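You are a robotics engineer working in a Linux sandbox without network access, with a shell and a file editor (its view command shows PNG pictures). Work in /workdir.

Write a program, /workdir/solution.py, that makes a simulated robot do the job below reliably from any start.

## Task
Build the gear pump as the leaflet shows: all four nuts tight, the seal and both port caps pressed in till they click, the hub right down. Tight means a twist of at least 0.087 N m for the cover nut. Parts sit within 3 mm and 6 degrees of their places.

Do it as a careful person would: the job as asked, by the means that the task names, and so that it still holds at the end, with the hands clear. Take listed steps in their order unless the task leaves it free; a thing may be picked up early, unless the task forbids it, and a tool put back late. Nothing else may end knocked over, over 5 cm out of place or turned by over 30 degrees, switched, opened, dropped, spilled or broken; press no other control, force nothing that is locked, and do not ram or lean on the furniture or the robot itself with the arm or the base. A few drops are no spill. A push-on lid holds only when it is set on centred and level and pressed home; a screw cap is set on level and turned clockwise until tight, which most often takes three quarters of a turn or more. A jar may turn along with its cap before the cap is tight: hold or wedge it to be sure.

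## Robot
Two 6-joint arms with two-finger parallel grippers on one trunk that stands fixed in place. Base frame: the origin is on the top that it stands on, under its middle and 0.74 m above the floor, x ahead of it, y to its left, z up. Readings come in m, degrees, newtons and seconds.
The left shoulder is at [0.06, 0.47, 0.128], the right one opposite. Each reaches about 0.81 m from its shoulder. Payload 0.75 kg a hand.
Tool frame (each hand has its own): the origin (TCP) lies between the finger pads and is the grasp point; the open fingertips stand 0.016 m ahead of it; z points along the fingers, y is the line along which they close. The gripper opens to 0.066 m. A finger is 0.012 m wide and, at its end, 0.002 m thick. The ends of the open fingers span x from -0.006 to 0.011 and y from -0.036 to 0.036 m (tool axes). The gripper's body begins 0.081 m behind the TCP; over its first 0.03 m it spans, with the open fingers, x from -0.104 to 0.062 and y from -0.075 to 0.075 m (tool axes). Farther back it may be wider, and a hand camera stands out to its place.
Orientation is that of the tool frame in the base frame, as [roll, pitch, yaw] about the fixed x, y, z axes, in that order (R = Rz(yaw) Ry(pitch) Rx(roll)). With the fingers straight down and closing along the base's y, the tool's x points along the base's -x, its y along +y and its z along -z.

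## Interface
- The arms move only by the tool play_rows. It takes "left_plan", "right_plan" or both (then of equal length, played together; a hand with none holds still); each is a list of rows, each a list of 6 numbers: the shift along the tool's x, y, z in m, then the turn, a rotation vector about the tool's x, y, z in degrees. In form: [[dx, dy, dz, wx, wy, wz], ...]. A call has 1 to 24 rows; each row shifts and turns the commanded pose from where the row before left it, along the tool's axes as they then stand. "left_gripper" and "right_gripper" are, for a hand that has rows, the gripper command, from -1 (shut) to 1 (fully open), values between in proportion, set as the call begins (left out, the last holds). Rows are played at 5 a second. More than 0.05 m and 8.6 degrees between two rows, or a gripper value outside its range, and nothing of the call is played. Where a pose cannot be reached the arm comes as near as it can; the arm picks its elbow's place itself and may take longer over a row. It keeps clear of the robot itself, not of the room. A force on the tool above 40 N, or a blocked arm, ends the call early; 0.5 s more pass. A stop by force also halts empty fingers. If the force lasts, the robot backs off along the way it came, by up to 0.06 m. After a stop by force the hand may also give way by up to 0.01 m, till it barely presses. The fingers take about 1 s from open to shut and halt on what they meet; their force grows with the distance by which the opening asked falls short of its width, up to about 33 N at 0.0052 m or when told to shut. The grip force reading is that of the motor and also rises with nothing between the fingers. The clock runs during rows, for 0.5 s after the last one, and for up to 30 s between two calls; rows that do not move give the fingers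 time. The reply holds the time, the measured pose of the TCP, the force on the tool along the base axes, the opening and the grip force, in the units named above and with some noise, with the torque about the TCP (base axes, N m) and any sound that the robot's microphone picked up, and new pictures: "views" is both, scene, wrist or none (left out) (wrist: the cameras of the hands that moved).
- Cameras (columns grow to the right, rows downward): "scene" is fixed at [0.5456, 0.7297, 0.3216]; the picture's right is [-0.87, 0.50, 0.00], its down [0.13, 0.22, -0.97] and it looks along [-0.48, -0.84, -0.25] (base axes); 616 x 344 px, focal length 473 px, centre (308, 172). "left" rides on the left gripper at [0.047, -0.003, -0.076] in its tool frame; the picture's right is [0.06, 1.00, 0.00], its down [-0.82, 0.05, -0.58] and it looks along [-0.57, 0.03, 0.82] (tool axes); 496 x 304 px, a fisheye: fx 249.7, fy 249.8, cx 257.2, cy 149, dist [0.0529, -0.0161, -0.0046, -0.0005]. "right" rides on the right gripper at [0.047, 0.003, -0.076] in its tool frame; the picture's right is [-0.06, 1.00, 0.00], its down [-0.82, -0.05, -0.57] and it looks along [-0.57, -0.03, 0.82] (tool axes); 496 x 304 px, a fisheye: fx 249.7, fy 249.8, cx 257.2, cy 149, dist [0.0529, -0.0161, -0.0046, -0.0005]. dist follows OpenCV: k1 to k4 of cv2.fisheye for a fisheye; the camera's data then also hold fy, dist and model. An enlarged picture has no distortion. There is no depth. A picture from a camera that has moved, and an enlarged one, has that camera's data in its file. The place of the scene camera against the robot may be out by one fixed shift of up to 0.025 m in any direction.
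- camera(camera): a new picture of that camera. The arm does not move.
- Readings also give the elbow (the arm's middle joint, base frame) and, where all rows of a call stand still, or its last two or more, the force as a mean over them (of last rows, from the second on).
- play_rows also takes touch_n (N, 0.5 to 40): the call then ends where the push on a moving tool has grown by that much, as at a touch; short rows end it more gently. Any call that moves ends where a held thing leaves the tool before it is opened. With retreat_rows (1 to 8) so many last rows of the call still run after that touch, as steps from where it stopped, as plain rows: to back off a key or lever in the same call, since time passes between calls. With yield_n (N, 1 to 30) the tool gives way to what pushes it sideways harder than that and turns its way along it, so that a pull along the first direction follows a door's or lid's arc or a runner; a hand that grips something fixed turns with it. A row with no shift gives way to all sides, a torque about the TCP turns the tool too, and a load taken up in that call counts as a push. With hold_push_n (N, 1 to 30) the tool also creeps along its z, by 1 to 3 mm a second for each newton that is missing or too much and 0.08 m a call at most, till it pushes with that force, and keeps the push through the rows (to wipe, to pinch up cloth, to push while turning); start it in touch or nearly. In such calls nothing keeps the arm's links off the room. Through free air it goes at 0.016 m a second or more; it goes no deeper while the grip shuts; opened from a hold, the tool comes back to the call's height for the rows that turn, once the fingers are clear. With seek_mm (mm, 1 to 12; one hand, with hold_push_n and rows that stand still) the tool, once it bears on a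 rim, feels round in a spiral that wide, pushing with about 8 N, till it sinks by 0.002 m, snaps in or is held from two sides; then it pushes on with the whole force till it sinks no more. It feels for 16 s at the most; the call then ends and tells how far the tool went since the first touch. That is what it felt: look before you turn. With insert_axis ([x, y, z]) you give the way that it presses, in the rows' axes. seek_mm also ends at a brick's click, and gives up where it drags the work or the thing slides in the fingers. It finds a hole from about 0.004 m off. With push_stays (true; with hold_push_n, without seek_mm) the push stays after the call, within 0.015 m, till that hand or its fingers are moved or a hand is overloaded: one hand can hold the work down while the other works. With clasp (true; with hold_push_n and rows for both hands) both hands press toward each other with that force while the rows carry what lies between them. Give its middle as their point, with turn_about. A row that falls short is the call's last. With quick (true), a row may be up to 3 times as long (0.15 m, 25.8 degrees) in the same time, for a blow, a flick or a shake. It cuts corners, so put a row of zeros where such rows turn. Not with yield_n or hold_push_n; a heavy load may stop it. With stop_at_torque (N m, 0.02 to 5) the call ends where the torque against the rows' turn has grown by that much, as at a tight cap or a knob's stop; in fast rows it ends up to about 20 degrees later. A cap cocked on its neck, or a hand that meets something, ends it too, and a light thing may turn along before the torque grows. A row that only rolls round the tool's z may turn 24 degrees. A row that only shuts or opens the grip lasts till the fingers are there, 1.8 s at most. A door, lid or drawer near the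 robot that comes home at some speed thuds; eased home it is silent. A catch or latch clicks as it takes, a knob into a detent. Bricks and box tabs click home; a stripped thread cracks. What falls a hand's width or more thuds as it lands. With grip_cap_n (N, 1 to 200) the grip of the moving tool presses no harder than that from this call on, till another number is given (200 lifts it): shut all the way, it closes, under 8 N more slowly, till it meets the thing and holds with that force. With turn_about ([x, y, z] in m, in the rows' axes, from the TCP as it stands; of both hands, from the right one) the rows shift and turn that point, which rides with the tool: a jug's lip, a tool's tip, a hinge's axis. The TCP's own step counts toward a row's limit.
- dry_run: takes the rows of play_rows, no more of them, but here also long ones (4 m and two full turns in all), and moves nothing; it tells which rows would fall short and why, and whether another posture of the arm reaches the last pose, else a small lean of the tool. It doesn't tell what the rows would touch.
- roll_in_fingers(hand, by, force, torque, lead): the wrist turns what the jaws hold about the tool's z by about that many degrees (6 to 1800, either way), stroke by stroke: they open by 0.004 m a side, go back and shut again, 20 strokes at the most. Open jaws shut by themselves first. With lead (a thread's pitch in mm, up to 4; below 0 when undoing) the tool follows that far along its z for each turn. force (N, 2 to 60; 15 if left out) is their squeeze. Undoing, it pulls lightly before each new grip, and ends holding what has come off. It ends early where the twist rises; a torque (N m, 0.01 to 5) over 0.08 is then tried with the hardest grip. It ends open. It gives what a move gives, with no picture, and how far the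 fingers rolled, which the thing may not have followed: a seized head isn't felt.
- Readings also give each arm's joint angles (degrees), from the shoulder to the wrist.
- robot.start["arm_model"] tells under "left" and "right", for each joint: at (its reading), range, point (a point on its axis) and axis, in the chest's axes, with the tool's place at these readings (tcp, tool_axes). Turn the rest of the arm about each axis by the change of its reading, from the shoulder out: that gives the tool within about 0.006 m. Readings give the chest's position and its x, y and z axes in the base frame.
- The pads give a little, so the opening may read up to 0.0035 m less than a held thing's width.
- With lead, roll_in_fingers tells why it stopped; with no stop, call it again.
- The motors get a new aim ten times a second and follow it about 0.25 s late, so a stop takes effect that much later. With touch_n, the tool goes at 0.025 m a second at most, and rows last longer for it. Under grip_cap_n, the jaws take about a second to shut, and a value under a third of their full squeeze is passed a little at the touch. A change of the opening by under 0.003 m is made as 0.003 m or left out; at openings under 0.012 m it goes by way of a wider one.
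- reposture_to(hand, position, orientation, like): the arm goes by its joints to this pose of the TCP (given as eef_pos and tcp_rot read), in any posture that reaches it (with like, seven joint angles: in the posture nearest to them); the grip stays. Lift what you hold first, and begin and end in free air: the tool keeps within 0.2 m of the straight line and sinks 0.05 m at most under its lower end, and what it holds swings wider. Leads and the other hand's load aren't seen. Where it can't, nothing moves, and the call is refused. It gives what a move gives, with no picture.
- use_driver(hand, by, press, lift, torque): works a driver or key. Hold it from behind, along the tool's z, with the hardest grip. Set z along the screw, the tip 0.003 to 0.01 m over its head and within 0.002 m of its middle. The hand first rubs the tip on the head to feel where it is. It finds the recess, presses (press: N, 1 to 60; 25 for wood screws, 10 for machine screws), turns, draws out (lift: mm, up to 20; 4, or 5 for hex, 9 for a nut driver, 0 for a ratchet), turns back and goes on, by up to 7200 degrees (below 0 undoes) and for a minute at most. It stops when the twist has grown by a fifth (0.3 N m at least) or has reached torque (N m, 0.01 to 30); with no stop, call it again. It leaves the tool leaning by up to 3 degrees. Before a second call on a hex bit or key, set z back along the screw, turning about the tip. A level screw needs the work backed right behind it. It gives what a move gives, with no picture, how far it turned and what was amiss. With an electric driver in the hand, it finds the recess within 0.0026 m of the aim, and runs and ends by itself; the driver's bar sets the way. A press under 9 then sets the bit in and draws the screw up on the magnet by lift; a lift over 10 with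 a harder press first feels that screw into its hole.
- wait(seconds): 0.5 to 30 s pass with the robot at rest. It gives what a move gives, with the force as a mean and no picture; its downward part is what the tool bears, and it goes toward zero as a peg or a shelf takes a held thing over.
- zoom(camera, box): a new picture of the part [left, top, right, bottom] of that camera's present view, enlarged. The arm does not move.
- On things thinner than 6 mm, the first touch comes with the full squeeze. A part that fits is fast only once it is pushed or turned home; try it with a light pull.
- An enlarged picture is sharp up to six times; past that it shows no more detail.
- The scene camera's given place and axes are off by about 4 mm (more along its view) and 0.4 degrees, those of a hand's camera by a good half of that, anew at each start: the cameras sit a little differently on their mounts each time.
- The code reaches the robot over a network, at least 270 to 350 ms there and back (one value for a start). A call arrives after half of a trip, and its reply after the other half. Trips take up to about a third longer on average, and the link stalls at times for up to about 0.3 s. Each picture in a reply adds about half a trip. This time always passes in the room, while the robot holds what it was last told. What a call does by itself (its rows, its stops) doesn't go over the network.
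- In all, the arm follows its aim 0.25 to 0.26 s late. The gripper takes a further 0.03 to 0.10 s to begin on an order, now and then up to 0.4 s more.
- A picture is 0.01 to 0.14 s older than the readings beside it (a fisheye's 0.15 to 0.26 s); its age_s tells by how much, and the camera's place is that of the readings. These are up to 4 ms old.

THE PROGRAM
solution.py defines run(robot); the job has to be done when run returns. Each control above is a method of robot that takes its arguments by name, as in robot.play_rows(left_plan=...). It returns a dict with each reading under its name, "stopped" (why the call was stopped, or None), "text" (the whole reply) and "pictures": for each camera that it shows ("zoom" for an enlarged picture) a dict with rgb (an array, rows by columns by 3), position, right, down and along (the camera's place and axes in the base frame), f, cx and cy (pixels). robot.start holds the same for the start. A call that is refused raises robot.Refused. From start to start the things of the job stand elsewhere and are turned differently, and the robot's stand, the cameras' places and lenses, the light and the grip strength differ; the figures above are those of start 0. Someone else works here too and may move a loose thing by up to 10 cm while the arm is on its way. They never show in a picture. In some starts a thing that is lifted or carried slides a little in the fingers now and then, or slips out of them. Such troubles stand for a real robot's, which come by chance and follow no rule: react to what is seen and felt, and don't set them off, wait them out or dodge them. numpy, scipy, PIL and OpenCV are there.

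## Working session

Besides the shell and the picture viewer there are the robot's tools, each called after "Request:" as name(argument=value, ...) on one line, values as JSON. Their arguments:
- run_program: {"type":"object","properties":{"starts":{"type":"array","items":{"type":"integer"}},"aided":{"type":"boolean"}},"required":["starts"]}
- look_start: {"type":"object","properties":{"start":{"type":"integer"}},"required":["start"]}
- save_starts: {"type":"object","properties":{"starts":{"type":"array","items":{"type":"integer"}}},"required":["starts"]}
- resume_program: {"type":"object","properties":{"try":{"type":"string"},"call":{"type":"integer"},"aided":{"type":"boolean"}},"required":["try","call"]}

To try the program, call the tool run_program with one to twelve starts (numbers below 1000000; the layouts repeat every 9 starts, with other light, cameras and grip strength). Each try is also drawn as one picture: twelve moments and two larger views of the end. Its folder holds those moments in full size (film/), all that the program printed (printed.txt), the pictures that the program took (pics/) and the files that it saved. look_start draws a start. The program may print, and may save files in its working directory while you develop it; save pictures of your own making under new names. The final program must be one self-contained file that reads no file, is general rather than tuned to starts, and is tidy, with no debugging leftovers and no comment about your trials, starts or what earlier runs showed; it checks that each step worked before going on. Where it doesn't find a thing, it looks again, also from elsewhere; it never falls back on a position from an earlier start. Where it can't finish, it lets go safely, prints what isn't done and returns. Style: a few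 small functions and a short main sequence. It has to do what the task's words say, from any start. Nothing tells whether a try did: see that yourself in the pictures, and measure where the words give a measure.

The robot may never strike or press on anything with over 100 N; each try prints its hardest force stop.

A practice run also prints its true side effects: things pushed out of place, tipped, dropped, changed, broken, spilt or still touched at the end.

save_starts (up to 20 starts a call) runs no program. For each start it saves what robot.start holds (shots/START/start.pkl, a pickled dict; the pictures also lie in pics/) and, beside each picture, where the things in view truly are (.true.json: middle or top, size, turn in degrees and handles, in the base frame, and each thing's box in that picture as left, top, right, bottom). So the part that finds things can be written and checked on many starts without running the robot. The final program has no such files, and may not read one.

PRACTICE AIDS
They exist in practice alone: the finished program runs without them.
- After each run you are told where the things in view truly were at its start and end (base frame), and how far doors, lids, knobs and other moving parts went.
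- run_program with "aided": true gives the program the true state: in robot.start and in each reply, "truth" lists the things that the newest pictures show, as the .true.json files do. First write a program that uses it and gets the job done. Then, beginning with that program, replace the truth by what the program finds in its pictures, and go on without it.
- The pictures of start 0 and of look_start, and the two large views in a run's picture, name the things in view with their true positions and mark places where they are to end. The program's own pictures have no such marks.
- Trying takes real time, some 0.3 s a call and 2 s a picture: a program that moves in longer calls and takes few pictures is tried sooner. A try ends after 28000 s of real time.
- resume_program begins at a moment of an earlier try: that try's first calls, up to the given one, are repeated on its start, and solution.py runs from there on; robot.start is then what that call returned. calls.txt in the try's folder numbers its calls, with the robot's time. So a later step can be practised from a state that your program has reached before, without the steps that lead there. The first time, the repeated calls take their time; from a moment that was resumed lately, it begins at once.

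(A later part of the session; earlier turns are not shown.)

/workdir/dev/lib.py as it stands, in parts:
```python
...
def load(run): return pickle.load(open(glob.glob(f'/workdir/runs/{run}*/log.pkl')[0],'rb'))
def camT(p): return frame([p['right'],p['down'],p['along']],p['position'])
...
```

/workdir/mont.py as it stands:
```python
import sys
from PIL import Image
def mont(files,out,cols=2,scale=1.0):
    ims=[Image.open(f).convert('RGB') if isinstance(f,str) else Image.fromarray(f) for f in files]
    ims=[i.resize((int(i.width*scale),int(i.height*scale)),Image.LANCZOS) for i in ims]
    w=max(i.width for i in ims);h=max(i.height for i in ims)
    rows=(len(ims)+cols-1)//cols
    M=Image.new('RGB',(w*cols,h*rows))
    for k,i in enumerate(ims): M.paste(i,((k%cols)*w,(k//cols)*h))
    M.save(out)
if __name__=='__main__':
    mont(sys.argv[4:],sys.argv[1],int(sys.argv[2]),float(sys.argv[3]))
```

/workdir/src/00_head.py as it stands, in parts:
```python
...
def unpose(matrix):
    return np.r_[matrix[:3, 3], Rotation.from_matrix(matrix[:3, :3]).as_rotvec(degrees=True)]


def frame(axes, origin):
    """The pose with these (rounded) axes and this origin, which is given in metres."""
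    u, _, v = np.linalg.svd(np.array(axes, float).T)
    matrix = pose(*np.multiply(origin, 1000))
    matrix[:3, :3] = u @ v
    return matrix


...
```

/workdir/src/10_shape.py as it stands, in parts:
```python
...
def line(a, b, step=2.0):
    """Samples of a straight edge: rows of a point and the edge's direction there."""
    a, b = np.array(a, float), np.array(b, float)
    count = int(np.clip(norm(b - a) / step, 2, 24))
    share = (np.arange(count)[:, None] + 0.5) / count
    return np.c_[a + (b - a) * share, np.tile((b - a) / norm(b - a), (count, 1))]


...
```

```bash
cd /workdir; cut -c1-190 runs/011_start1/trace.txt | head -130
```

```text
  2 t5.4 r mv [ 140. -330.  220.] err [-3.1 -3.2 -0.5] [ 0.4 -0.1  0.4] F [1.0, 0.5, -0.4] w 66.0 
  3 look f389
  4 t8.8 r mv [ 140. -170.  220.] err [ 2.8  3.7 -4.1] [-0.3 -0.1 -0.3] F [0.0, -3.6, -2.6] w 66.0 
  5 look f389
  6 t12.1 r mv [140. -30. 220.] err [-0.2 -0.  -1. ] [-0.4  0.2 -0. ] F [-1.0, -6.9, -4.0] w 66.0 
  7 look f389
    cal [0. 0. 0. 0. 0. 0.] [ 0.  0.  0.  0. -0. -0.] 0.0 last [-10.9   7.3  -3.3  -1.1  -0.    0.7] rms 3.1
    cal [0. 0. 0. 0. 0. 0.] [ 0.  0. -0.  0. -0. -0.] 0.0 last [-10.9   7.3  -3.8  -1.3   0.    0.8] rms 3.82
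    cal [0. 0. 0. 0. 0. 0.] [ 0.  0. -0. -0.  0.  0.] 0.0 last [-11.    7.3  -3.6  -1.1  -0.    0.7] rms 4.19
    fit@3 FIXTURE [ 162.  -302.1   12.7   -2.3   -0.4   -0.3] d [  1.3   3.2 -14.3  -2.3  -0.4  -0.3] sup 0.29
    fit@3 FIXTURE [ 152.5 -185.4   30.3    0.4    0.6   -6.3] d [ 0.4 -3.2  3.3  0.3  0.7 -0.3] sup 0.23
    fit@5 FIXTURE [104.3   4.2  27.3  -0.8   2.2   0.5] d [-0.5 -0.2  0.3 -0.8  2.2  0.5] sup 0.78
    fit@5 FIXTURE [ 159.2 -178.    15.1   -0.7   -0.2  178.1] d [ -1.2   0.  -11.9  -0.1   0.5  -0.9] sup 0.29
    fit@7 FIXTURE [107.7   4.3  27.6  -0.9   2.1   0.8] d [-0.7  0.3  0.6 -0.9  2.1  0.8] sup 0.79
    fit@7 FIXTURE [141.3 188.2  39.2   1.7   1.5  -0.7] d [-1.1 -9.1 12.2  1.6  1.6  2.3] sup 0.15
    fit@7 FIXTURE [107.7   4.3  27.6  -0.9   2.1   0.8] d [ 0. -0.  0. -0.  0.  0.] sup 0.79
    cal [ 0.5  -0.27  0.48 -0.78  0.05  0.05] [ 1.03  1.    0.15 -0.49  0.08  0.14] -0.11 last [  3.   -0.4  -0.5   6.6 -12.2  -0.5] rms 2.38
  8 t17.1 r mv [107.8   4.5 120. ] err [-2.1 -0.7 -0.6] [-0.2  0.   0.1] F [0.6, 0.2, 2.7] w 66.0 
  9 look f516
    fit@9 FIXTURE [114.2   4.3  27.4  -0.9   1.    0.8] d [-0.3 -0.3 -0.2 -0.9  1.  -0.2] sup 0.8
    cal [ 2.21 -0.82  0.41 -2.51 -1.02  3.52] [1.15 2.54 0.27 0.53 0.05 0.13] -4.9 last [ 3.7  1.7 -0.3 -0.8 -0.1 -1.1] rms 1.13
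  10 t22.9 r mv [108.6  10.8 120. ] err [ 2.8  0.1 -0.4] [-0.   0.1 -0.3] F [-1.3, -7.6, -1.7] w 66.0 
  11 look f519
    fit@11 FIXTURE [106.3  10.6  27.9  -0.5  -1.   -0.8] d [ 0.3 -0.2  0.1 -0.5 -1.   0. ] sup 0.84
    cal [ 1.62 -0.73  0.15 -1.89 -0.85  1.9 ] [ 1.51  2.12  0.14  0.33 -0.14  0.08] -5.38 last [ 3.6 -1.1 -0.8  1.8  3.6  0.3] rms 1.75
  12 t26.8 r mv [108.6  11.  120. ] err [-1.  -0.6 -1.8] [-0.3 -0.4  0.4] F [2.4, 6.3, -0.7] w 66.0 
  13 look f513
    fit@13 FIXTURE [109.2  11.7  28.1  -0.2   0.    0.2] d [-0.3 -0.2  0.2 -0.2  0.  -0. ] sup 0.8
    cal [ 0.24  1.69 -2.98 -1.84 -0.23  1.36] [ 1.69  2.09  0.12  0.31 -0.24  0.09] -2.19 last [-0.3 -2.1  0.7  0.8 -0.  -0.2] rms 1.4
GEAR_TRAY [(np.float64(0.66), array([  52., -202.,    0.])), (np.float64(0.45), array([ 162., -204.,    0.]))]
  14 t33.1 r mv [  52.  -212.   151.2] err [ 0.5 -0.5  4.5] [ 1.1 -0.1 -0.1] F [2.1, 4.5, 1.1] w 66.0 
  15 look f489
    fit@15 GEAR_TRAY [  49.7 -202.     3.3   -0.2   -0.1   -0.8] d [-0.7 -2.6  3.3 -0.2 -0.1 -0.8] sup 0.95
    fit@15 GEAR_TRAY [  49.7 -202.     3.3   -0.2   -0.1   -0.8] d [-0. -0.  0.  0.  0. -0.] sup 0.95
    cal [-0.    0.96 -2.05 -1.87 -0.45  1.55] [ 1.67  2.1   0.12  0.32 -0.22  0.1 ] -3.72 last [-0.   0.  -0.1  0.5  0.2 -0. ] rms 1.35
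NUT_TRAY [(np.float64(0.55), array([  62., -204.,    0.])), (np.float64(0.46), array([ 176., -206.,    0.]))]
  16 t35.9 r mv [  62.1 -213.9  150. ] err [ 0.6  1.2 -1.1] [-0.4  0.4 -0.4] F [-0.3, -4.3, -2.3] w 66.0 
  17 look f491
    fit@17 NUT_TRAY [  62.8 -199.2    1.2   -0.5   -0.1   -1.3] d [-0.1 -0.2  1.2 -0.5 -0.1 -1.3] sup 0.53
CAP_TRAY [(np.float64(0.66), array([254.,  16.,   0.])), (np.float64(0.46), array([ 172., -300.,  176.]))]
  19 t43.8 r mv [254.1   6.1 136.2] err [ 0.4 -1.4 -4.4] [-0.3  0.2  0.1] F [-3.2, -8.4, -2.6] w 66.0 
  20 look f688
    fit@20 CAP_TRAY [255.3  15.8  -0.3  -1.6  -2.5  -1.3] d [ 0.3 -0.3 -0.3 -1.6 -2.5 -1.3] sup 0.99
    fit@20 CAP_TRAY [255.3  15.8  -0.3  -1.6  -2.6  -1.3] d [ 0.  -0.   0.  -0.  -0.1 -0. ] sup 0.99
    cal [ 0.    0.76 -1.86 -1.86 -0.43  1.66] [ 1.68  2.06  0.11  0.3  -0.22  0.1 ] -3.67 last [ 0.  -0.   0.4  3.9  2.3  0.2] rms 1.43
{'FIXTURE': array([123.43,  16.76,  27.71,   0.  ,   0.  ,  -1.31]), 'GEAR_TRAY': array([  50.97, -207.13,    0.16,    0.  ,    0.  ,   -1.37]), 'CAP_TRAY': array([254.39,  15.56,  -0.8 ,   
SERVO 0
  21 t47.2 r mv [122.  20. 140.] err [-0.4  1.3 -4.8] [-0.6  0.2  0.2] F [0.9, 11.0, 1.2] w 66.0 
  22 t48.9 r mv [123.  19. 125.] err [-0.5  0.4 -0.1] [-0.1 -0.2  0.1] F [1.8, 9.9, 0.7] w 66.0 
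  23 t50.4 r mv [123.  19. 125.] err [-0.4  0.3 -0. ] [-0.1 -0.2 -0. ] F [0.2, 7.1, -0.2] w 66.0 
  24 t51.9 r mv [123.  19. 125.] err [-0.3  0.2  0.2] [-0.1 -0.2 -0. ] F [0.2, 8.5, 0.7] w 66.0 
  25 t53.3 r mv [123.  19. 125.] err [-0.3 -0.7  0.3] [ 0.2  0.  -0. ] F [0.1, 8.8, 0.1] w 66.0 
  26 t55.0 r mv [123.  19. 125.] err [ 0.2 -0.8  2.1] [ 0.2  0.  -0. ] F [-0.4, -4.8, -1.3] w 66.0 
  27 t56.9 r mv [123.  19. 125.] err [-1.1  0.7  3.7] [ 0.4 -0.3  0.1] F [0.6, -5.6, -0.7] w 66.0 
  28 t58.9 r mv [123.  19. 125.] err [1.1 0.7 0.1] [ 0.  -0.1  0.1] F [-0.3, 0.1, 1.2] w 66.0 
  29 t60.8 r mv [123.  19. 118.] err [ 0.  -0.6 -0.2] [-0.2  0.1 -0.3] F [1.6, 7.9, 1.0] w 66.0 
  30 t63.7 r mv [123.  19. 105.] err [0.1 0.7 0.5] [ 0.4  0.1 -0.3] F [-0.6, 0.2, 2.6] w 66.0 
  31 t65.5 r mv [124.  18. 105.] err [-0.9 -0.8 -1.6] [-0.3  0.  -0.1] F [-1.2, -3.0, 0.0] w 66.0 
  32 t68.2 r mv [124.  18. 105.] err [0.5 0.4 0.6] [-0.1  0.  -0. ] F [-0.2, 2.0, -1.7] w 66.0 
  33 t70.0 r mv [124.  18. 105.] err [-0.2  0.4  1.4] [ 0.1  0.  -0. ] F [1.2, 6.7, -1.3] w 66.0 
  34 t72.5 r mv [124.  18. 105.] err [-0.3 -0.6 -2.2] [-0.6 -0.1 -0. ] F [-0.5, -3.5, 0.9] w 66.0 
  35 t74.9 r mv [124.  18. 105.] err [ 0.7  1.  -1. ] [ 0.1 -0.1 -0. ] F [0.6, 8.1, -0.1] w 66.0 
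  36 t76.8 r mv [124.  18. 105.] err [ 0.5 -1.4  0.1] [-0.2 -0.1 -0. ] F [1.7, 8.5, -0.2] w 66.0 
  37 t78.5 r mv [122.  20. 140.] err [-0.1 -1.7  0.2] [-0.4  0.   0.2] F [0.9, -0.9, -3.1] w 66.0 
SERVO 1
  38 t82.2 r mv [  60. -230.  140.] err [0.1 4.4 5.9] [ 1.5  0.1 -0.1] F [0.6, 3.5, 1.1] w 66.0 
  39 t84.4 r mv [  61. -231.  125.] err [-0.2 -1.1 -1.1] [-0.   0.2 -0.1] F [0.1, 0.2, 2.6] w 66.0 
  40 t86.0 r mv [  61. -231.  125.] err [-0.2 -1.3 -1.6] [-0.2  0.1 -0.1] F [1.5, -1.3, 0.4] w 66.0 
  41 t87.5 r mv [  61. -231.  125.] err [-0.5 -2.6 -2. ] [-0.5 -0.2  0.2] F [0.9, -2.1, 0.1] w 66.0 
  42 t89.3 r mv [  61. -231.  125.] err [-0.5 -0.7 -1.1] [-0.4 -0.1  0.3] F [-0.3, -3.9, -1.0] w 66.0 
  43 t91.2 r mv [  61. -231.  125.] err [-0.9  0.6  2.1] [0.4 0.2 0.3] F [-2.2, 0.7, -2.8] w 66.0 
  44 t93.2 r mv [  61. -231.  125.] err [0.3 1.  0.1] [-0.   0.1  0.2] F [-0.7, -0.3, 0.8] w 66.0 
  45 t94.9 r mv [  61. -231.  125.] err [ 0.6 -0.5 -0.4] [-0.  -0.  -0.2] F [0.2, 3.5, 0.7] w 66.0 
  46 t96.9 r mv [  61. -231.  118.] err [ 0.7 -0.  -0.1] [-0.2 -0.2 -0.1] F [-0.9, -0.1, 0.9] w 66.0 
  47 t99.2 r mv [  61. -231.  105.] err [ 0.6 -0.1  0.7] [ 0.1 -0.3  0.4] F [0.0, 0.2, 3.0] w 66.0 
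  48 t100.7 r mv [  62. -232.  105.] err [-0.3  0.8 -0.6] [ 0.2  0.1 -0. ] F [-1.3, 3.3, 0.8] w 66.0 
  49 t102.5 r mv [  62. -232.  105.] err [ 0.2 -0.6  0.5] [-0.1  0.  -0. ] F [0.4, -0.7, -3.8] w 66.0 
  50 t104.6 r mv [  62. -232.  105.] err [ 0.7 -0.3 -0.3] [-0.  -0.2 -0.2] F [0.8, 1.2, 2.0] w 66.0 
  51 t106.5 r mv [  62. -232.  105.] err [-0.7  0.4 -0.1] [-0.1  0.1  0.1] F [-0.5, -4.0, -2.3] w 66.0 
  52 t108.3 r mv [  62. -232.  105.] err [0.1 0.3 0.3] [0.1 0.  0.1] F [-0.2, 3.9, 0.1] w 66.0 
  53 t110.0 r mv [  60. -230.  140.] err [-0.3 -0.2 -1.5] [ 0.  -0.  -0.4] F [1.0, 0.6, -3.8] w 66.0 
SERVO 2
  54 t113.5 r mv [ 250. -100.  140.] err [ 1.6 -0.1  1.6] [-0.  -0.1  0.3] F [-1.5, -3.0, -0.5] w 66.0 
  55 t115.5 r mv [ 251. -101.  125.] err [ 0.3 -0.7  0. ] [-0.2 -0.  -0.2] F [0.4, 0.1, 2.1] w 66.0 
  56 t117.2 r mv [ 251. -101.  125.] err [-0.4 -0.6 -1.4] [-0.1  0.1 -0.3] F [0.8, 1.7, 0.8] w 66.0 
  57 t119.0 r mv [ 251. -101.  125.] err [ 0.1  0.7 -0.4] [0.3 0.1 0.2] F [0.3, 1.2, -0.5] w 66.0 
  58 t120.7 r mv [ 251. -101.  125.] err [ 0.4 -0.1 -0.5] [-0.  -0.   0.2] F [0.4, -1.9, -1.0] w 66.0 
  59 t122.2 r mv [ 251. -101.  125.] err [ 0.   0.1 -0.4] [ 0.1  0.1 -0.1] F [-0.5, -0.6, -0.1] w 66.0 
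  60 t124.7 r mv [ 251. -101.  118.] err [-1.   0.7  1.9] [ 0.3 -0.1 -0.1] F [0.8, -0.4, 1.0] w 66.0 
  61 t127.1 r mv [ 251. -101.  105.] err [0.2 0.5 0.2] [ 0.1  0.  -0. ] F [-0.2, 0.5, 2.6] w 66.0 
  62 t129.0 r mv [ 252. -102.  105.] err [-0.7  0.1 -0.9] [-0.1 -0.  -0.1] F [1.5, 2.3, 0.0] w 66.0 
  63 t130.6 r mv [ 252. -102.  105.] err [-0.4 -1.2 -0.8] [-0.3  0.2 -0.1] F [-1.3, -1.6, -1.7] w 66.0 
  64 t132.3 r mv [ 252. -102.  105.] err [-0.1 -0.5  0.4] [-0.2  0.2  0.1] F [-0.5, -2.2, -2.4] w 66.0 
  65 t134.0 r mv [ 252. -102.  105.] err [1.6 0.9 0.6] [ 0.2 -0.3  0.2] F [2.4, 3.1, 0.3] w 66.0 
  66 t135.7 r mv [ 252. -102.  105.] err [-0.2  0.6 -0.1] [ 0.1  0.  -0. ] F [2.1, 3.2, -0.5] w 66.0 
  67 t137.3 r mv [ 252. -102.  105.] err [ 0.1 -0.1 -0.8] [-0.  -0.  -0.1] F [1.2, 3.7, -0.2] w 66.0 
  68 t139.0 r mv [ 250. -100.  140.] err [-0.5 -0.9 -4.1] [-0.7  0.4 -0.3] F [2.1, 0.3, -2.2] w 66.0 
SERVO 3
  69 t142.1 r mv [140.  50. 140.] err [ 0.3 -1.1  1.4] [ 0.2 -0.   0.4] F [-0.2, -9.2, -3.1] w 66.0 
  70 t143.8 r mv [141.  49. 125.] err [0.5 2.8 2.8] [ 0.7 -0.2 -0.5] F [1.1, 6.3, 1.3] w 66.0 
  71 t145.7 r mv [141.  49. 125.] err [0.9 0.2 0.6] [-0.  -0.1 -0.4] F [0.8, 3.5, 0.3] w 66.0 
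  72 t147.5 r mv [141.  49. 125.] err [ 0.6 -0.6 -1.6] [-0.2 -0.   0.5] F [1.2, 7.1, 0.5] w 66.0 
  73 t149.9 r mv [141.  49. 125.] err [-1.   2.4  2.6] [0.5 0.1 0.5] F [0.6, -4.5, -2.5] w 66.0 
  74 t152.2 r mv [141.  49. 125.] err [-0.8  0.2  2.1] [-0. -0. -0.] F [-1.2, 0.5, -0.1] w 66.0 
  75 t153.8 r mv [141.  49. 125.] err [-0.   0.1 -3.5] [-0.   0.1 -0.1] F [0.9, 8.1, 2.2] w 66.0 
  76 t155.8 r mv [141.  49. 125.] err [-0.2  0.2  2.8] [ 0.1  0.1 -0. ] F [0.0, -4.9, -2.4] w 66.0 
  77 t158.1 r mv [141.  49. 118.] err [ 0.1 -0.4 -0.1] [-0.1 -0.1 -0.1] F [0.9, 8.2, 2.5] w 66.0 
  78 t161.2 r mv [141.  49. 105.] err [ 1.5  0.6 -2.2] [-0.3 -0.1  0.3] F [-0.2, -0.5, 1.5] w 66.0 
  79 t163.4 r mv [142.  48. 105.] err [ 0.2 -0.7 -7.4] [-0.8 -0.  -0.2] F [2.1, 10.6, 0.2] w 66.0 
  80 t165.8 r mv [142.  48. 105.] err [ 0.1  0.1 -1.3] [-0.1 -0.  -0.2] F [1.0, 0.0, -3.2] w 66.0 
  81 t167.2 r mv [142.  48. 105.] err [0.1 0.2 0.5] [ 0.1 -0.  -0.2] F [1.0, 7.0, -1.3] w 66.0 
  82 t169.0 r mv [140.  50. 140.] err [ 0.1  0.8 -1.9] [ 0.2  0.1 -0. ] F [-1.4, -9.4, -3.0] w 66.0 
SERVO 4
  83 t173.5 r mv [ 170. -280.  140.] err [-1.6 -0.2  5.1] [ 1.4 -0.7  0.1] F [0.5, 2.9, 2.0] w 66.0 
  84 t175.8 r mv [ 171. -281.  125.] err [ 0.3 -1.3 -3.4] [-0.8  0.5  0.1] F [-1.7, 0.2, 1.9] w 66.0 
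  85 t177.9 r mv [ 171. -281.  125.] err [-0.9 -0.7 -0.2] [-0.   0.1  0.1] F [0.1, 1.4, -1.0] w 66.0 
  86 t179.6 r mv [ 171. -281.  125.] err [-1.  -0.5 -1.2] [-0.2  0.3  0. ] F [-1.8, -2.8, -1.1] w 66.0 
  87 t181.2 r mv [ 171. -281.  125.] err [-0.3  0.  -0.6] [-0.1  0.1 -0.1] F [-0.4, 0.2, -2.8] w 66.0 
  88 t182.7 r mv [ 171. -281.  125.] err [0.5 0.7 1.1] [ 0.3 -0.3 -0. ] F [1.3, 1.2, -2.1] w 66.0 
  89 t184.6 r mv [ 171. -281.  125.] err [ 1.2  0.4 -0.3] [ 0.1  0.1 -0. ] F [-0.1, 0.0, 0.9] w 66.0 
  90 t186.3 r mv [ 171. -281.  125.] err [ 1.1  0.1 -0.3] [ 0.1  0.1 -0. ] F [3.0, 3.6, 0.8] w 66.0 
  91 t188.3 r mv [ 171. -281.  118.] err [0.3 0.4 0.1] [ 0.4 -0.1  0. ] F [0.7, -0.9, 2.3] w 66.0 
  92 t190.6 r mv [ 171. -281.  105.] err [-0.8  0.4  1. ] [-0.2 -0.2  0.1] F [1.3, -1.1, 2.7] w 66.0 
  93 t192.3 r mv [ 172. -282.  105.] err [-0.7  0.9  0.3] [-0.1  0.   0.1] F [0.9, 3.7, 1.3] w 66.0 
  94 t193.7 r mv [ 172. -282.  105.] err [-0.2  0.9 -0.1] [ 0.1 -0.1  0.1] F [0.4, 3.8, 1.5] w 66.0 
  95 t195.2 r mv [ 172. -282.  105.] err [-0.2 -0.5 -0.3] [ 0.1 -0.1  0.1] F [0.5, 3.8, 1.5] w 66.0 
  96 t196.9 r mv [ 172. -282.  105.] err [ 0.2 -1.8 -1.3] [-0.1  0.3 -0.5] F [-1.6, -2.0, 0.5] w 66.0 
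  97 t198.6 r mv [ 172. -282.  105.] err [ 0.5 -1.7 -1.7] [-0.4  0.5 -0.5] F [0.0, -1.4, -1.6] w 66.0 
  98 t200.3 r mv [ 172. -282.  105.] err [0.4 1.1 1.3] [ 0.2 -0.2  0.3] F [1.0, 0.5, -1.2] w 66.0 
  99 t201.9 r mv [ 170. -280.  140.] err [-1.2 -0.7 -2.1] [-0.2 -0.   0.2] F [1.2, -0.5, -2.9] w 66.0 
```

```bash
cd /workdir/dev; cat > plot.py <<'E'
import numpy as np,cv2
def scat(sets,xr,yr,title='',size=(480,300),lines=False):
    im=np.full((size[1],size[0],3),255,np.uint8);X=lambda x:int((x-xr[0])/(xr[1]-xr[0])*size[0]);Y=lambda y:int((yr[1]-y)/(yr[1]-yr[0])*size[1])
    def ticks(r):
        s=10**np.floor(np.log10((r[1]-r[0])/2.5));s*=next(k for k in(.5,1,2,5) if (r[1]-r[0])/(s*k)<11);return np.arange(np.ceil(r[0]/s)*s,r[1],s)
    for t in ticks(xr): cv2.line(im,(X(t),0),(X(t),size[1]),(225,)*3);cv2.putText(im,f'{t:.3g}',(X(t)+1,size[1]-3),0,.33,(0,0,0))
    for t in ticks(yr): cv2.line(im,(0,Y(t)),(size[0],Y(t)),(225,)*3);cv2.putText(im,f'{round(t,4):.3g}',(1,Y(t)-1),0,.33,(0,0,0))
    for (x,y),c in zip(sets,[(220,0,0),(0,0,220),(0,150,0),(200,120,0),(150,0,150),(0,150,150)]*5):
        P=[(X(np.clip(a,*xr)),Y(np.clip(b,*yr))) for a,b in zip(x,y)]
        for p in P: cv2.circle(im,p,2,c,-1)
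        if lines:
            for a,b in zip(P,P[1:]): cv2.line(im,a,b,c)
    cv2.putText(im,title,(40,14),0,.45,(0,0,0));return im
E
python3 - <<'E'
from lib import *
from plot import *
D=load('011');ims=[]
for j in range(6):
    S=[]
    for h in('right','left'):
        M=[e for e in D['ev'] if e['ev']=='move' and e['side']==h]
        q=np.array([e['q'][j] for e in M]);a=np.array([e['aim'][j] for e in M]);S.append((np.diff(q),(a-q)[1:]))
    ims.append(scat(S,(-3,3),(-2,1.2),f'j{j}: dq vs e after'))
mont(ims,'../pics/a.png',3)
E
```

```text
(no output)
```

View /workdir/pics/a.png

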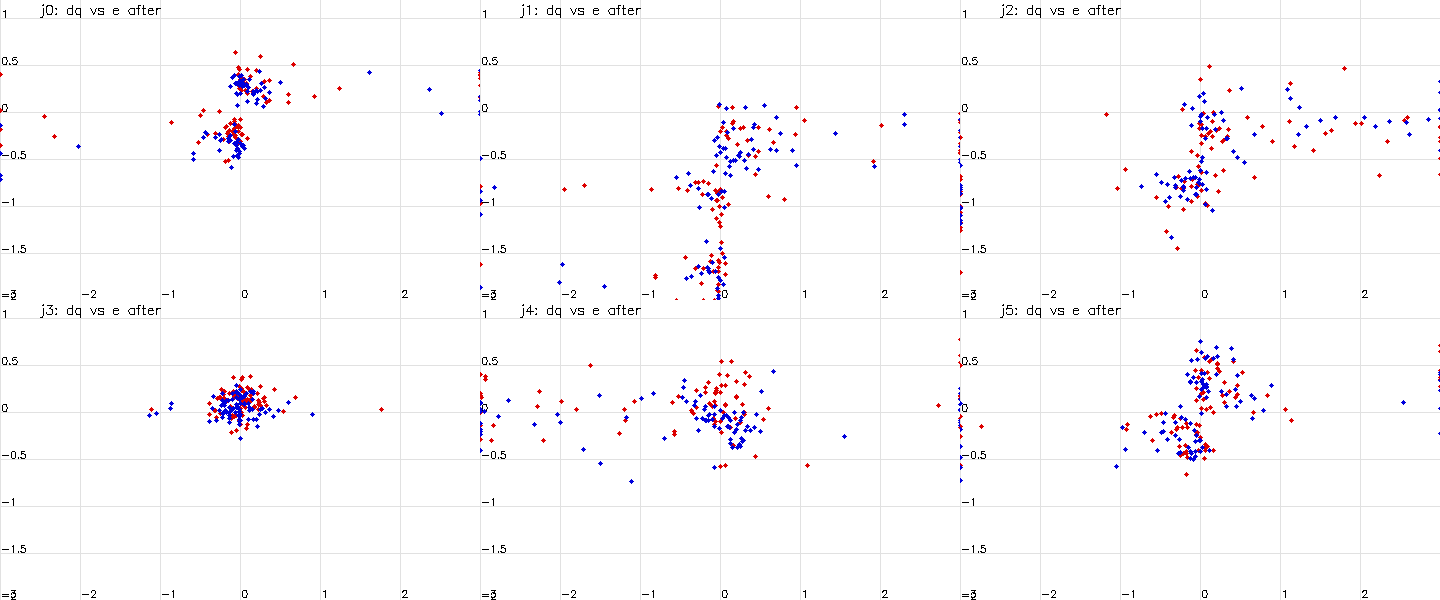

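```bash
cd /workdir/dev; python3 - <<'E'
from lib import *
D=load('011')
M=[e for e in D['ev'] if e['ev']=='move' and e['side']=='right']
print('n | per joint 0,1,2,4: d_aim  d_q  e_after')
for a,b in zip(M,M[1:]):
    if 22<=b['n']<=52 or 84<=b['n']<=98:
        print(b['n'],' | '.join(f"{b['aim'][j]-a['aim'][j]:5.2f} {b['q'][j]-a['q'][j]:5.2f} {b['aim'][j]-b['q'][j]:5.2f}" for j in range(6)))
E
cat t7.py | head -40; cat t5.py | head -50
```

```text
n | per joint 0,1,2,4: d_aim  d_q  e_after
22 -0.46  0.01 -0.07 | -0.92 -0.80 -1.74 |  3.46  3.29 -0.49 | -0.12 -0.31  0.03 | -3.15 -3.05  0.01 |  0.02  0.12  0.55
23 -0.15 -0.01 -0.20 | -0.12 -0.02 -1.83 |  0.18  0.02 -0.33 | -0.02  0.00  0.01 | -0.10  0.00 -0.09 | -0.42  0.09  0.04
24 -0.13 -0.01 -0.32 | -0.10 -0.02 -1.91 |  0.16 -0.00 -0.17 |  0.17 -0.00  0.18 | -0.10  0.02 -0.22 | -0.19 -0.01 -0.14
25 -0.12 -0.13 -0.31 | -0.07 -0.43 -1.55 |  0.16  0.68 -0.70 |  0.17  0.24  0.11 | -0.13 -0.51  0.17 | -0.18 -0.16 -0.16
26  0.01 -0.06 -0.24 |  0.94 -0.04 -0.57 | -1.03 -0.28 -1.45 | -0.15 -0.00 -0.04 |  0.58  0.32  0.43 | -0.02 -0.05 -0.13
27  0.71  0.29  0.17 |  0.40  0.08 -0.25 | -0.25 -0.42 -1.27 | -0.07 -0.26  0.16 |  0.07  0.10  0.40 |  0.81  0.21  0.47
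28 -0.71 -0.31 -0.23 |  0.32  0.48 -0.41 |  0.75 -0.11 -0.41 |  0.15  0.13  0.18 | -0.26  0.06  0.08 | -0.81 -0.31 -0.03
29  0.48  0.02  0.23 | -1.18 -0.01 -1.57 |  1.42  1.41 -0.40 |  0.07  0.18  0.07 | -1.35 -1.18 -0.09 |  0.63  0.37  0.23
30  0.06  0.00  0.29 |  1.46  0.08 -0.20 |  1.98  2.24 -0.67 | -0.02  0.00  0.04 | -2.46 -2.93  0.39 | -0.49  0.00 -0.27
31 -0.59  0.01 -0.31 |  0.02  0.10 -0.28 |  0.05  0.23 -0.85 | -0.12 -0.11  0.03 |  0.36  0.37  0.39 | -0.37 -0.16 -0.48
32 -0.09 -0.14 -0.25 | -1.37  0.07 -1.72 | -0.61 -0.55 -0.91 | -0.01  0.02  0.00 | -0.01  0.29  0.09 | -0.21 -0.24 -0.46
33  0.60  0.06  0.29 | -0.15 -0.21 -1.66 |  0.43  0.19 -0.67 | -0.00  0.03 -0.03 |  0.00 -0.18  0.27 |  0.71  0.04  0.21
34  0.00  0.10  0.20 |  1.45  0.45 -0.67 |  0.18 -0.03 -0.46 | -0.06 -0.21  0.11 | -0.12  0.26 -0.11 | -0.02  0.13  0.06
35 -0.55 -0.14 -0.21 | -1.39 -0.23 -1.82 |  0.21  0.14 -0.39 |  0.10  0.11  0.10 | -0.38 -0.59  0.10 | -0.66 -0.17 -0.43
36  0.55  0.01  0.33 | -0.15 -0.31 -1.67 |  0.07  0.30 -0.62 |  0.04 -0.05  0.19 |  0.50  0.30  0.30 |  0.66  0.02  0.21
37  0.30  0.30  0.33 | -0.05 -0.12 -1.59 | -6.90 -6.51 -1.00 |  0.09  0.05  0.23 |  6.49  6.85 -0.07 |  0.26  0.02  0.45
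38  7.19  7.09  0.43 | -49.01 -49.51 -1.09 | 61.82 60.81  0.02 |  0.04  0.14  0.13 | -13.10 -13.16 -0.00 |  7.44  7.44  0.45
39 -0.68 -0.26  0.01 |  2.11  0.96  0.06 |  3.20  3.52 -0.31 | -0.17  0.09 -0.13 | -2.82 -2.98  0.16 | -0.89 -0.29 -0.16
40  0.54  0.09  0.46 |  0.14  0.15  0.05 | -0.29 -0.02 -0.58 | -0.19 -0.11 -0.21 |  0.19  0.06  0.29 |  0.64  0.12  0.36
41  0.03  0.37  0.13 | -0.01 -0.02  0.07 | -0.31  0.10 -0.99 | -0.08 -0.32  0.03 |  0.10  0.21  0.17 | -0.60  0.16 -0.40
42 -0.45 -0.08 -0.24 |  0.02  0.26 -0.18 | -0.41 -0.39 -1.00 |  0.34  0.10  0.27 | -0.13  0.04 -0.00 | -0.25 -0.21 -0.44
43 -0.25 -0.20 -0.29 | -1.15 -0.51 -0.81 | -0.02 -0.21 -0.81 |  0.14  0.33  0.08 | -0.16 -0.06 -0.10 | -0.04 -0.29 -0.18
44 -0.05 -0.18 -0.16 |  1.14  0.48 -0.16 |  0.69 -0.01 -0.11 | -0.24 -0.12 -0.05 | -0.10 -0.07 -0.13 |  0.80 -0.05  0.67
45  0.42 -0.00  0.25 | -0.86 -0.27 -0.75 |  0.20  0.34 -0.25 | -0.07 -0.09 -0.03 | -0.03 -0.08 -0.07 |  0.30  0.42  0.55
46  0.13  0.15  0.22 |  1.09  0.66 -0.32 |  0.89  0.78 -0.14 |  0.02 -0.20  0.19 | -1.41 -1.26 -0.23 | -0.85  0.08 -0.38
47 -0.42  0.09 -0.28 |  0.75  0.62 -0.19 |  1.97  1.94 -0.12 |  0.11 -0.08  0.38 | -2.93 -2.86 -0.30 | -0.20 -0.36 -0.21
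48 -0.36 -0.40 -0.23 | -0.63  0.01 -0.82 |  0.20  0.25 -0.17 |  0.30  0.43  0.24 | -0.04 -0.34 -0.00 | -0.08 -0.17 -0.12
49  0.50 -0.01  0.28 | -0.08 -0.14 -0.76 | -0.89 -0.11 -0.95 | -0.41 -0.12 -0.04 |  0.47  0.54 -0.08 |  0.76  0.05  0.58
50  0.05  0.04  0.29 |  0.64  0.03 -0.16 |  0.84  0.15 -0.26 | -0.01 -0.20  0.15 | -0.17 -0.30  0.05 |  0.04  0.30  0.32
51  0.01  0.07  0.23 |  0.03  0.22 -0.35 | -0.78 -0.24 -0.81 |  0.28  0.31  0.12 | -0.07  0.13 -0.16 | -0.71 -0.33 -0.06
52 -0.53 -0.09 -0.20 | -0.60 -0.21 -0.74 |  0.69  0.11 -0.22 | -0.28 -0.10 -0.06 |  0.13 -0.10  0.06 |  0.44 -0.06  0.45
84 -0.61 -0.85 -0.11 |  3.98  3.02 -0.01 |  2.21  2.35 -0.31 | -0.07 -0.07  0.17 | -2.97 -2.93  0.35 | -0.54 -0.92 -0.18
85  0.54  0.33  0.11 | -1.66 -0.85 -0.82 | -0.32  0.02 -0.64 | -0.00  0.04  0.13 | -0.05  0.02  0.29 |  0.59  0.31  0.10
86 -0.30 -0.04 -0.15 |  0.96  0.29 -0.16 | -0.16 -0.03 -0.77 |  0.00  0.07  0.06 | -0.06  0.01  0.21 |  0.08  0.04  0.14
87 -0.05  0.04 -0.24 | -0.81 -0.03 -0.94 | -0.13 -0.11 -0.79 | -0.11 -0.12  0.06 | -0.08 -0.06  0.20 |  0.03  0.17 -0.00
88 -0.08  0.02 -0.34 | -0.12 -0.31 -0.75 | -0.02 -0.10 -0.71 |  0.00 -0.14  0.20 | -0.01 -0.14  0.32 | -0.32  0.05 -0.37
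89 -0.10 -0.46  0.02 |  0.79  0.34 -0.30 |  0.49  0.02 -0.25 |  0.23  0.29  0.15 | -0.14 -0.04  0.23 | -0.19 -0.54 -0.02
90  0.45 -0.02  0.48 | -0.59 -0.06 -0.83 |  0.06  0.06 -0.25 | -0.23 -0.00 -0.08 |  0.17 -0.00  0.41 |  0.37 -0.02  0.37
91  0.37  0.26  0.60 |  0.88  0.16 -0.12 |  1.06  1.18 -0.36 | -0.15 -0.04 -0.19 | -1.53 -1.62  0.50 |  0.37  0.22  0.52
92  0.11  0.61  0.10 |  1.09  1.05 -0.08 |  1.81  1.64 -0.19 | -0.10 -0.38  0.09 | -2.53 -2.25  0.22 |  0.15  0.67  0.00
93 -0.94 -0.52 -0.32 | -0.79  0.11 -0.98 |  0.23  0.05 -0.01 |  0.33  0.22  0.20 | -0.26 -0.12  0.08 | -0.90 -0.60 -0.30
94 -0.34 -0.15 -0.51 | -0.14 -0.09 -1.04 |  0.18  0.17  0.00 |  0.06  0.02  0.24 | -0.14 -0.30  0.24 | -0.28 -0.16 -0.41
95 -0.19 -0.18 -0.52 | -0.06 -0.22 -0.87 |  0.01  0.21 -0.19 |  0.04 -0.01  0.28 |  0.33  0.02  0.55 | -0.12 -0.18 -0.35
96 -0.01 -0.50 -0.03 |  0.95  0.17 -0.09 | -0.72  0.07 -0.97 |  0.04  0.25  0.07 |  0.14  0.14  0.54 |  0.41  0.02  0.04
97  0.62 -0.05  0.64 | -0.01  0.36 -0.46 | -0.26 -0.20 -1.03 | -0.19  0.01 -0.13 | -0.00  0.21  0.33 |  0.04 -0.05  0.13
98  0.54  0.66  0.51 | -0.78 -0.41 -0.84 | -0.06 -0.29 -0.80 | -0.22 -0.30 -0.05 | -0.31 -0.18  0.21 |  0.09 -0.04  0.25
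def run(robot):
    LOG.append(robot.start)
    def sz(n,b):
        r=robot.zoom(camera='scene',box=b);LOG.append(dict(A.r,pictures=r['pictures'],tag=n,hand='scene'))
    try:
        A=Arm(robot,'left')
        A.go(down([0.31,0.32,0.24],60),grip=-1,settle=8);sz('x',[220,60,400,180]);sz('xall',[120,0,500,200])
        A.go(down([0.31,0.32,0.24],150));sz('y',[220,60,400,180])
        A.go(down([0.31,0.32,0.14],150));sz('yall',[80,0,540,290])
        A.go(down([0.31,0.32,0.14],60),grip=1);sz('xall',[80,0,540,290])
        P=pose_of(A.r,'left')
        r=robot.reposture_to(hand='left',position=[0.31,0.32,0.15],orientation=[180,0,-120]);print(r['text'])
        A.r=r;A.cmd=down([0.31,0.32,0.15],-120);A.cmd[:3,:3]=Rot.from_euler('xyz',[180,0,-120],degrees=True).as_matrix();A.show()
        A.play([[0]*6]*3);A.show()
        r=robot.reposture_to(hand='left',position=[0.31,0.32,0.155],orientation=[180,0,60],like=A.r['left_joint angles']);print(r['text'])
        A.r=r;A.cmd=down([0.31,0.32,0.155],60);A.show()
        r=robot.reposture_to(hand='left',position=[0.31,0.32,0.157],orientation=[180,0,60],like=A.r['left_joint angles'])
        A.r=r;A.cmd=down([0.31,0.32,0.157],60);A.show()
        r=robot.dry_run(left_plan=[[0,0,0.01,0,0,0]]);print(r)
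    finally:
        dump()
def run(robot):
    LOG.append(robot.start);rng=np.random.default_rng(0)
    try:
        h='right';A=Arm(robot,h);K=Kin(robot.start,h)
        A.go(down([0.2,-0.25,0.20],-90))
        A.go(down([0.21,-0.03,0.1],-90),grip=-1)
        A.go(down([0.21,0.0,0.08],-90))
        q0=K.ik(A.cmd,np.array(A.r[h+'_joint angles'])[J6])
        qup=K.ik(down([0.21,0.0,0.092],-90),q0)
        def path(qs,tag):
            rows=[];T=A.cmd
            for q in qs:
                N=K.fk(q);rows+=rows_between(T,N,n=1);T=N
            A.play(rows,tag=tag)
        sc=np.array([1,1.2,1,1,1,1.5])
        rnd=lambda:q0+rng.uniform(-1,1,6)*sc
        for i in range(10):
            path([rnd()]*3+[q0+np.array([-.9,-1.8,-1.2,1,1.2,1.5])]*3+[q0]*2,'A')
        for i in range(10):
            s=q0+np.array([-.9,-1.8,-1.2,1,1.2,1.5])
            path([rnd()]*3+[s]*3+[s+(q0-s)*k/6 for k in range(1,7)]+[q0],'B')
        a=np.array([.8,1.5,.9,1,.9,1.5])
        for i in range(10):
            path([rnd()]*3+[q0+a*k for k in (1,-1,.85,-.85,.7,-.7,.6,-.6,.5,-.5,.4,-.4,.3,-.3,0,0)],'C')
        for i in range(10):
            path([rnd()]*3+[q0+a*k for k in (1,1,-.85,-.85,.7,.7,-.55,-.55,.4,.4,-.25,-.25,0,0)],'D')
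        for i in range(10):
            path([rnd()]*3+[qup+np.array([-.9,0,0,1,0,1.5])]*3+[q0]*2,'E')
        A.go(down([0.21,0.0,0.03],-90))
        qc=K.ik(A.cmd,q0)
        for z in range(28,10,-2):
            A.go(down([0.21,0.0,z/1e3],-90),tag='touch',settle=1)
            if A.r[h+'_force'][2]>5: break
        qc=K.ik(A.cmd,q0);_,J=K.fk(qc,True)
        for F in (5,10,15,20,25,20,10,0):
            path([qc+(J[2]*180/np.pi*-F)/np.array([.75,5.3,4.3,.2,1.2,.2])]*3,'press');A.show()
        A.go(down([0.21,0.0,0.08],-90))
    finally:
        dump()
```

```bash
cd /workdir/dev; python3 - <<'E'
from lib import *
from plot import *
D=load('011');R=[e['r'] for e in D['log'] if e['call']=='play_rows']
t=np.array([r['clock'] for r in R]);L=np.array([r['left_eef_pos'] for r in R])*1e3;Q=np.array([r['right_eef_pos'] for r in R])*1e3
print(L[:95:6]);print(Q[100::8])
lg=D['log']
for a,b in zip(lg,lg[1:]):
    if b['call']=='zoom' and a['call']=='play_rows':
        h=b['kw']['camera'];r=a['r'];s=D['start']
        def T(r): return frame(Rotation.from_euler('xyz',r[h+'_tcp_rot'],degrees=True).as_matrix().T,r[h+'_eef_pos'])
        X=inv(T(s))@camT(s['pictures'][h]);print(h,(camT(b['r']['pictures']['zoom'])@inv(X))[:3,3]-T(r)[:3,3],list(b['r'])[:6])
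L=load('010_start0')
for tag in 'ABCDE':
    P=np.array([e['right_eef_pos'] for e in L[1:] if e.get('tag')==tag])*1e3;J=np.array([e['right_joint angles'] for e in L[1:] if e.get('tag')==tag]);print(tag,P.mean(0),P.std(0),J.std(0))
E
```

```text
[[327.5 479.5 344.2]
 [327.6 479.1 344. ]
 [327.3 478.8 344.1]
 [327.4 479.1 344.3]
 [327.4 479.3 344.4]
 [327.4 479.4 344.4]
 [327.4 479.5 344.3]
 [327.3 479.6 344.4]
 [327.3 479.6 344.4]
 [327.3 479.7 344.4]
 [327.3 479.7 344.4]
 [327.3 479.7 344.4]
 [327.3 479.7 344.4]
 [327.3 479.7 344.4]
 [327.3 479.7 344.4]
 [138.2 333.1 238.5]]
[[ 291.4 -429.   214.7]
 [ 291.5 -429.1  214.6]
 [ 291.5 -429.1  214.6]
 [ 291.6 -429.2  214.6]
 [ 291.6 -429.2  214.6]
 [ 291.6 -429.2  214.5]
 [ 291.6 -429.2  214.5]
 [ 291.6 -429.2  214.5]
 [ 291.6 -429.2  214.5]
 [ 291.6 -429.2  214.5]
 [ 291.6 -429.2  214.5]]
right [-0.72  0.53  0.2 ] ['stopped', 'text', '1.56 times; it has an f, cx and cy of its own', 'pictures']
right [-1.74  1.12  0.27] ['stopped', 'text', '1.56 times; it has an f, cx and cy of its own', 'pictures']
right [-1.32  0.41  0.11] ['stopped', 'text', '1.56 times; it has an f, cx and cy of its own', 'pictures']
right [-0.45  0.12  0.29] ['stopped', 'text', '2.07 times; it has an f, cx and cy of its own', 'pictures']
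right [-1.45  0.49  0.29] ['stopped', 'text', '2.08 times; it has an f, cx and cy of its own', 'pictures']
right [-0.84  0.89  0.35] ['stopped', 'text', '2.06 times; it has an f, cx and cy of its own', 'pictures']
right [-0.73  0.72  0.34] ['stopped', 'text', '1.96 times; it has an f, cx and cy of its own', 'pictures']
right [-0.89  0.66  0.03] ['stopped', 'text', '1.97 times; it has an f, cx and cy of its own', 'pictures']
right [-0.76  0.64  0.13] ['stopped', 'text', '2.76 times; it has an f, cx and cy of its own', 'pictures']
left [-0.34 -1.06 -0.47] ['stopped', 'text', '1.56 times; it has an f, cx and cy of its own', 'pictures']
left [-0.3  -0.4  -0.08] ['stopped', 'text', '1.55 times; it has an f, cx and cy of its own', 'pictures']
left [-0.05 -0.58  0.12] ['stopped', 'text', '1.55 times; it has an f, cx and cy of its own', 'pictures']
left [-0.6  -0.43  0.07] ['stopped', 'text', '2.06 times; it has an f, cx and cy of its own', 'pictures']
left [ 0.19 -0.07  0.11] ['stopped', 'text', '2.07 times; it has an f, cx and cy of its own', 'pictures']
left [-0.24 -0.57  0.05] ['stopped', 'text', '2.09 times; it has an f, cx and cy of its own', 'pictures']
left [-0.8   0.28  0.04] ['stopped', 'text', '1.96 times; it has an f, cx and cy of its own', 'pictures']
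left [-0.04 -0.44  0.08] ['stopped', 'text', '1.97 times; it has an f, cx and cy of its own', 'pictures']
left [-0.04 -0.61  0.17] ['stopped', 'text', '2.78 times; it has an f, cx and cy of its own', 'pictures']
A nan nan nan
B nan nan nan
C nan nan nan
D nan nan nan
E nan nan nan<stdin>:14: RuntimeWarning: Mean of empty slice.
numpy/_core/_methods.py:144: RuntimeWarning: invalid value encountered in scalar divide
  ret = ret.dtype.type(ret / rcount)
numpy/_core/_methods.py:222: RuntimeWarning: Degrees of freedom <= 0 for slice
  ret = _var(a, axis=axis, dtype=dtype, out=out, ddof=ddof,
numpy/_core/_methods.py:180: RuntimeWarning: invalid value encountered in divide
  arrmean = um.true_divide(arrmean, div, out=arrmean,
numpy/_core/_methods.py:214: RuntimeWarning: invalid value encountered in scalar divide
  ret = ret.dtype.type(ret / rcount)
```

```bash
cd /workdir/dev; python3 - <<'E'
from lib import *
def T(r,h): return frame(Rotation.from_euler('xyz',r[h+'_tcp_rot'],degrees=True).as_matrix().T,r[h+'_eef_pos'])
for s in range(4):
    r=pickle.load(open(f'../shots/{s}/start.pkl','rb'));print(s,[unpose(inv(T(r,h))@camT(r['pictures'][h])) for h in('left','right')])
for run in('004','009'):
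  L=load(run)
  for e in L:
    for k,p in e.get('pictures',{}).items():
        h=k if k!='zoom' else e['hand']
        if h in('left','right'): print(run,k,h,e.get('tag'),unpose(inv(T(e,h))@camT(p)),p['age_s'])
E
```

```text
0 [array([ 46.68,  -2.99, -75.11, -28.07, -26.48,  83.61]), array([ 45.73,   2.78, -74.94, -26.83, -28.51,  90.26])]
1 [array([ 47.53,  -3.08, -75.27, -28.22, -26.4 ,  83.58]), array([ 47.9 ,   2.87, -74.67, -26.92, -28.45,  90.15])]
2 [array([ 47.62,  -2.71, -75.2 , -28.18, -26.45,  83.67]), array([ 48.11,   3.48, -74.6 , -26.91, -28.44,  90.25])]
3 [array([ 47.65,  -2.76, -75.28, -28.09, -26.43,  83.54]), array([ 48.43,   2.13, -74.48, -26.89, -28.52,  90.14])]
004 right right None [ 45.73   2.78 -74.94 -26.83 -28.51  90.26] 0.161
004 left left None [ 46.68  -2.99 -75.11 -28.07 -26.48  83.61] 0.245
004 right right  [ 46.38   1.97 -74.52 -26.91 -28.55  90.22] 0.16
004 right right case [ 47.29   1.55 -74.66 -26.83 -28.57  90.23] 0.167
004 right right  [ 47.06   1.58 -75.02 -26.87 -28.47  90.21] 0.184
004 right right  [ 46.98   1.7  -74.71 -26.9  -28.5   90.24] 0.179
004 right right fix [ 47.24   1.53 -74.64 -26.92 -28.54  90.22] 0.175
004 zoom right  [ 47.14   1.43 -74.74 -26.93 -28.55  90.22] 0.184
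004 zoom right  [ 47.14   1.43 -74.74 -26.93 -28.56  90.22] 0.162
004 right right fix [ 46.79   1.65 -74.89 -26.91 -28.52  90.22] 0.161
004 zoom right  [ 46.7    1.75 -74.92 -26.91 -28.53  90.22] 0.179
004 right right caps [ 47.15   1.64 -74.91 -26.86 -28.5   90.31] 0.186
004 left left  [ 47.14  -2.42 -75.53 -28.04 -26.48  83.63] 0.238
004 left left  [ 47.19  -2.48 -75.6  -28.03 -26.48  83.72] 0.236
004 left left fix [ 46.92  -2.64 -75.52 -28.11 -26.45  83.68] 0.239
004 zoom left  [ 46.82  -2.64 -75.52 -28.12 -26.46  83.67] 0.237
004 left left fix [ 46.89  -2.34 -75.61 -28.01 -26.45  83.72] 0.245
009 right right None [ 45.73   2.78 -74.94 -26.83 -28.51  90.26] 0.161
009 left left None [ 46.68  -2.99 -75.11 -28.07 -26.48  83.61] 0.245
009 zoom right finger [ 46.87   1.7  -74.57 -26.88 -28.51  90.23] 0.187
009 zoom right finger [ 47.04   2.07 -74.75 -26.86 -28.58  90.26] 0.157
009 zoom right finger [ 46.83   1.7  -74.79 -26.85 -28.52  90.27] 0.188
009 zoom right finger [ 46.92   1.65 -74.75 -26.89 -28.59  90.25] 0.165
009 zoom right fix [ 47.03   1.57 -74.6  -26.86 -28.58  90.24] 0.179
009 zoom right fix [ 47.79   2.15 -74.6  -26.84 -28.58  90.28] 0.181
009 zoom right fix [ 46.23   1.8  -74.89 -26.89 -28.55  90.27] 0.187
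009 zoom right caps [ 47.08   1.94 -74.95 -26.93 -28.5   90.28] 0.179
009 zoom right caps [ 46.98   1.66 -74.54 -26.88 -28.55  90.28] 0.17
009 zoom right case [ 46.9    1.99 -74.77 -26.86 -28.51  90.3 ] 0.19
009 zoom right ptray [ 47.01   1.55 -74.86 -26.86 -28.51  90.28] 0.186
009 zoom right gtray [ 46.74   1.77 -75.06 -26.87 -28.56  90.18] 0.186
009 zoom right gtray [ 46.43   1.65 -74.64 -26.87 -28.54  90.25] 0.171
009 zoom right gtray [ 47.19   1.72 -74.65 -26.92 -28.46  90.22] 0.181
009 zoom left finger [ 46.98  -2.56 -75.16 -28.09 -26.45  83.66] 0.26
009 zoom left finger [ 46.98  -2.66 -75.56 -28.08 -26.48  83.65] 0.243
009 zoom left finger [ 46.88  -2.56 -75.55 -28.01 -26.48  83.64] 0.23
009 zoom left finger [ 46.68  -2.49 -75.45 -28.04 -26.42  83.66] 0.254
009 zoom left fix [ 47.    -2.44 -75.8  -28.09 -26.47  83.65] 0.26
009 zoom left fix [ 46.84  -2.68 -75.2  -28.09 -26.42  83.71] 0.232
009 zoom left fix [ 47.24  -2.59 -75.42 -28.09 -26.43  83.67] 0.247
009 zoom left ntray [ 47.01  -2.53 -75.6  -28.   -26.46  83.64] 0.246
009 zoom left ntray [ 46.98  -2.61 -75.42 -28.08 -26.46  83.7 ] 0.229
009 zoom left cover [ 47.36  -2.37 -75.29 -28.07 -26.51  83.61] 0.24
009 zoom left hub [ 46.94  -2.69 -75.42 -28.06 -26.47  83.65] 0.249
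009 zoom left hub [ 47.1   -2.59 -75.15 -28.11 -26.44  83.65] 0.257
```

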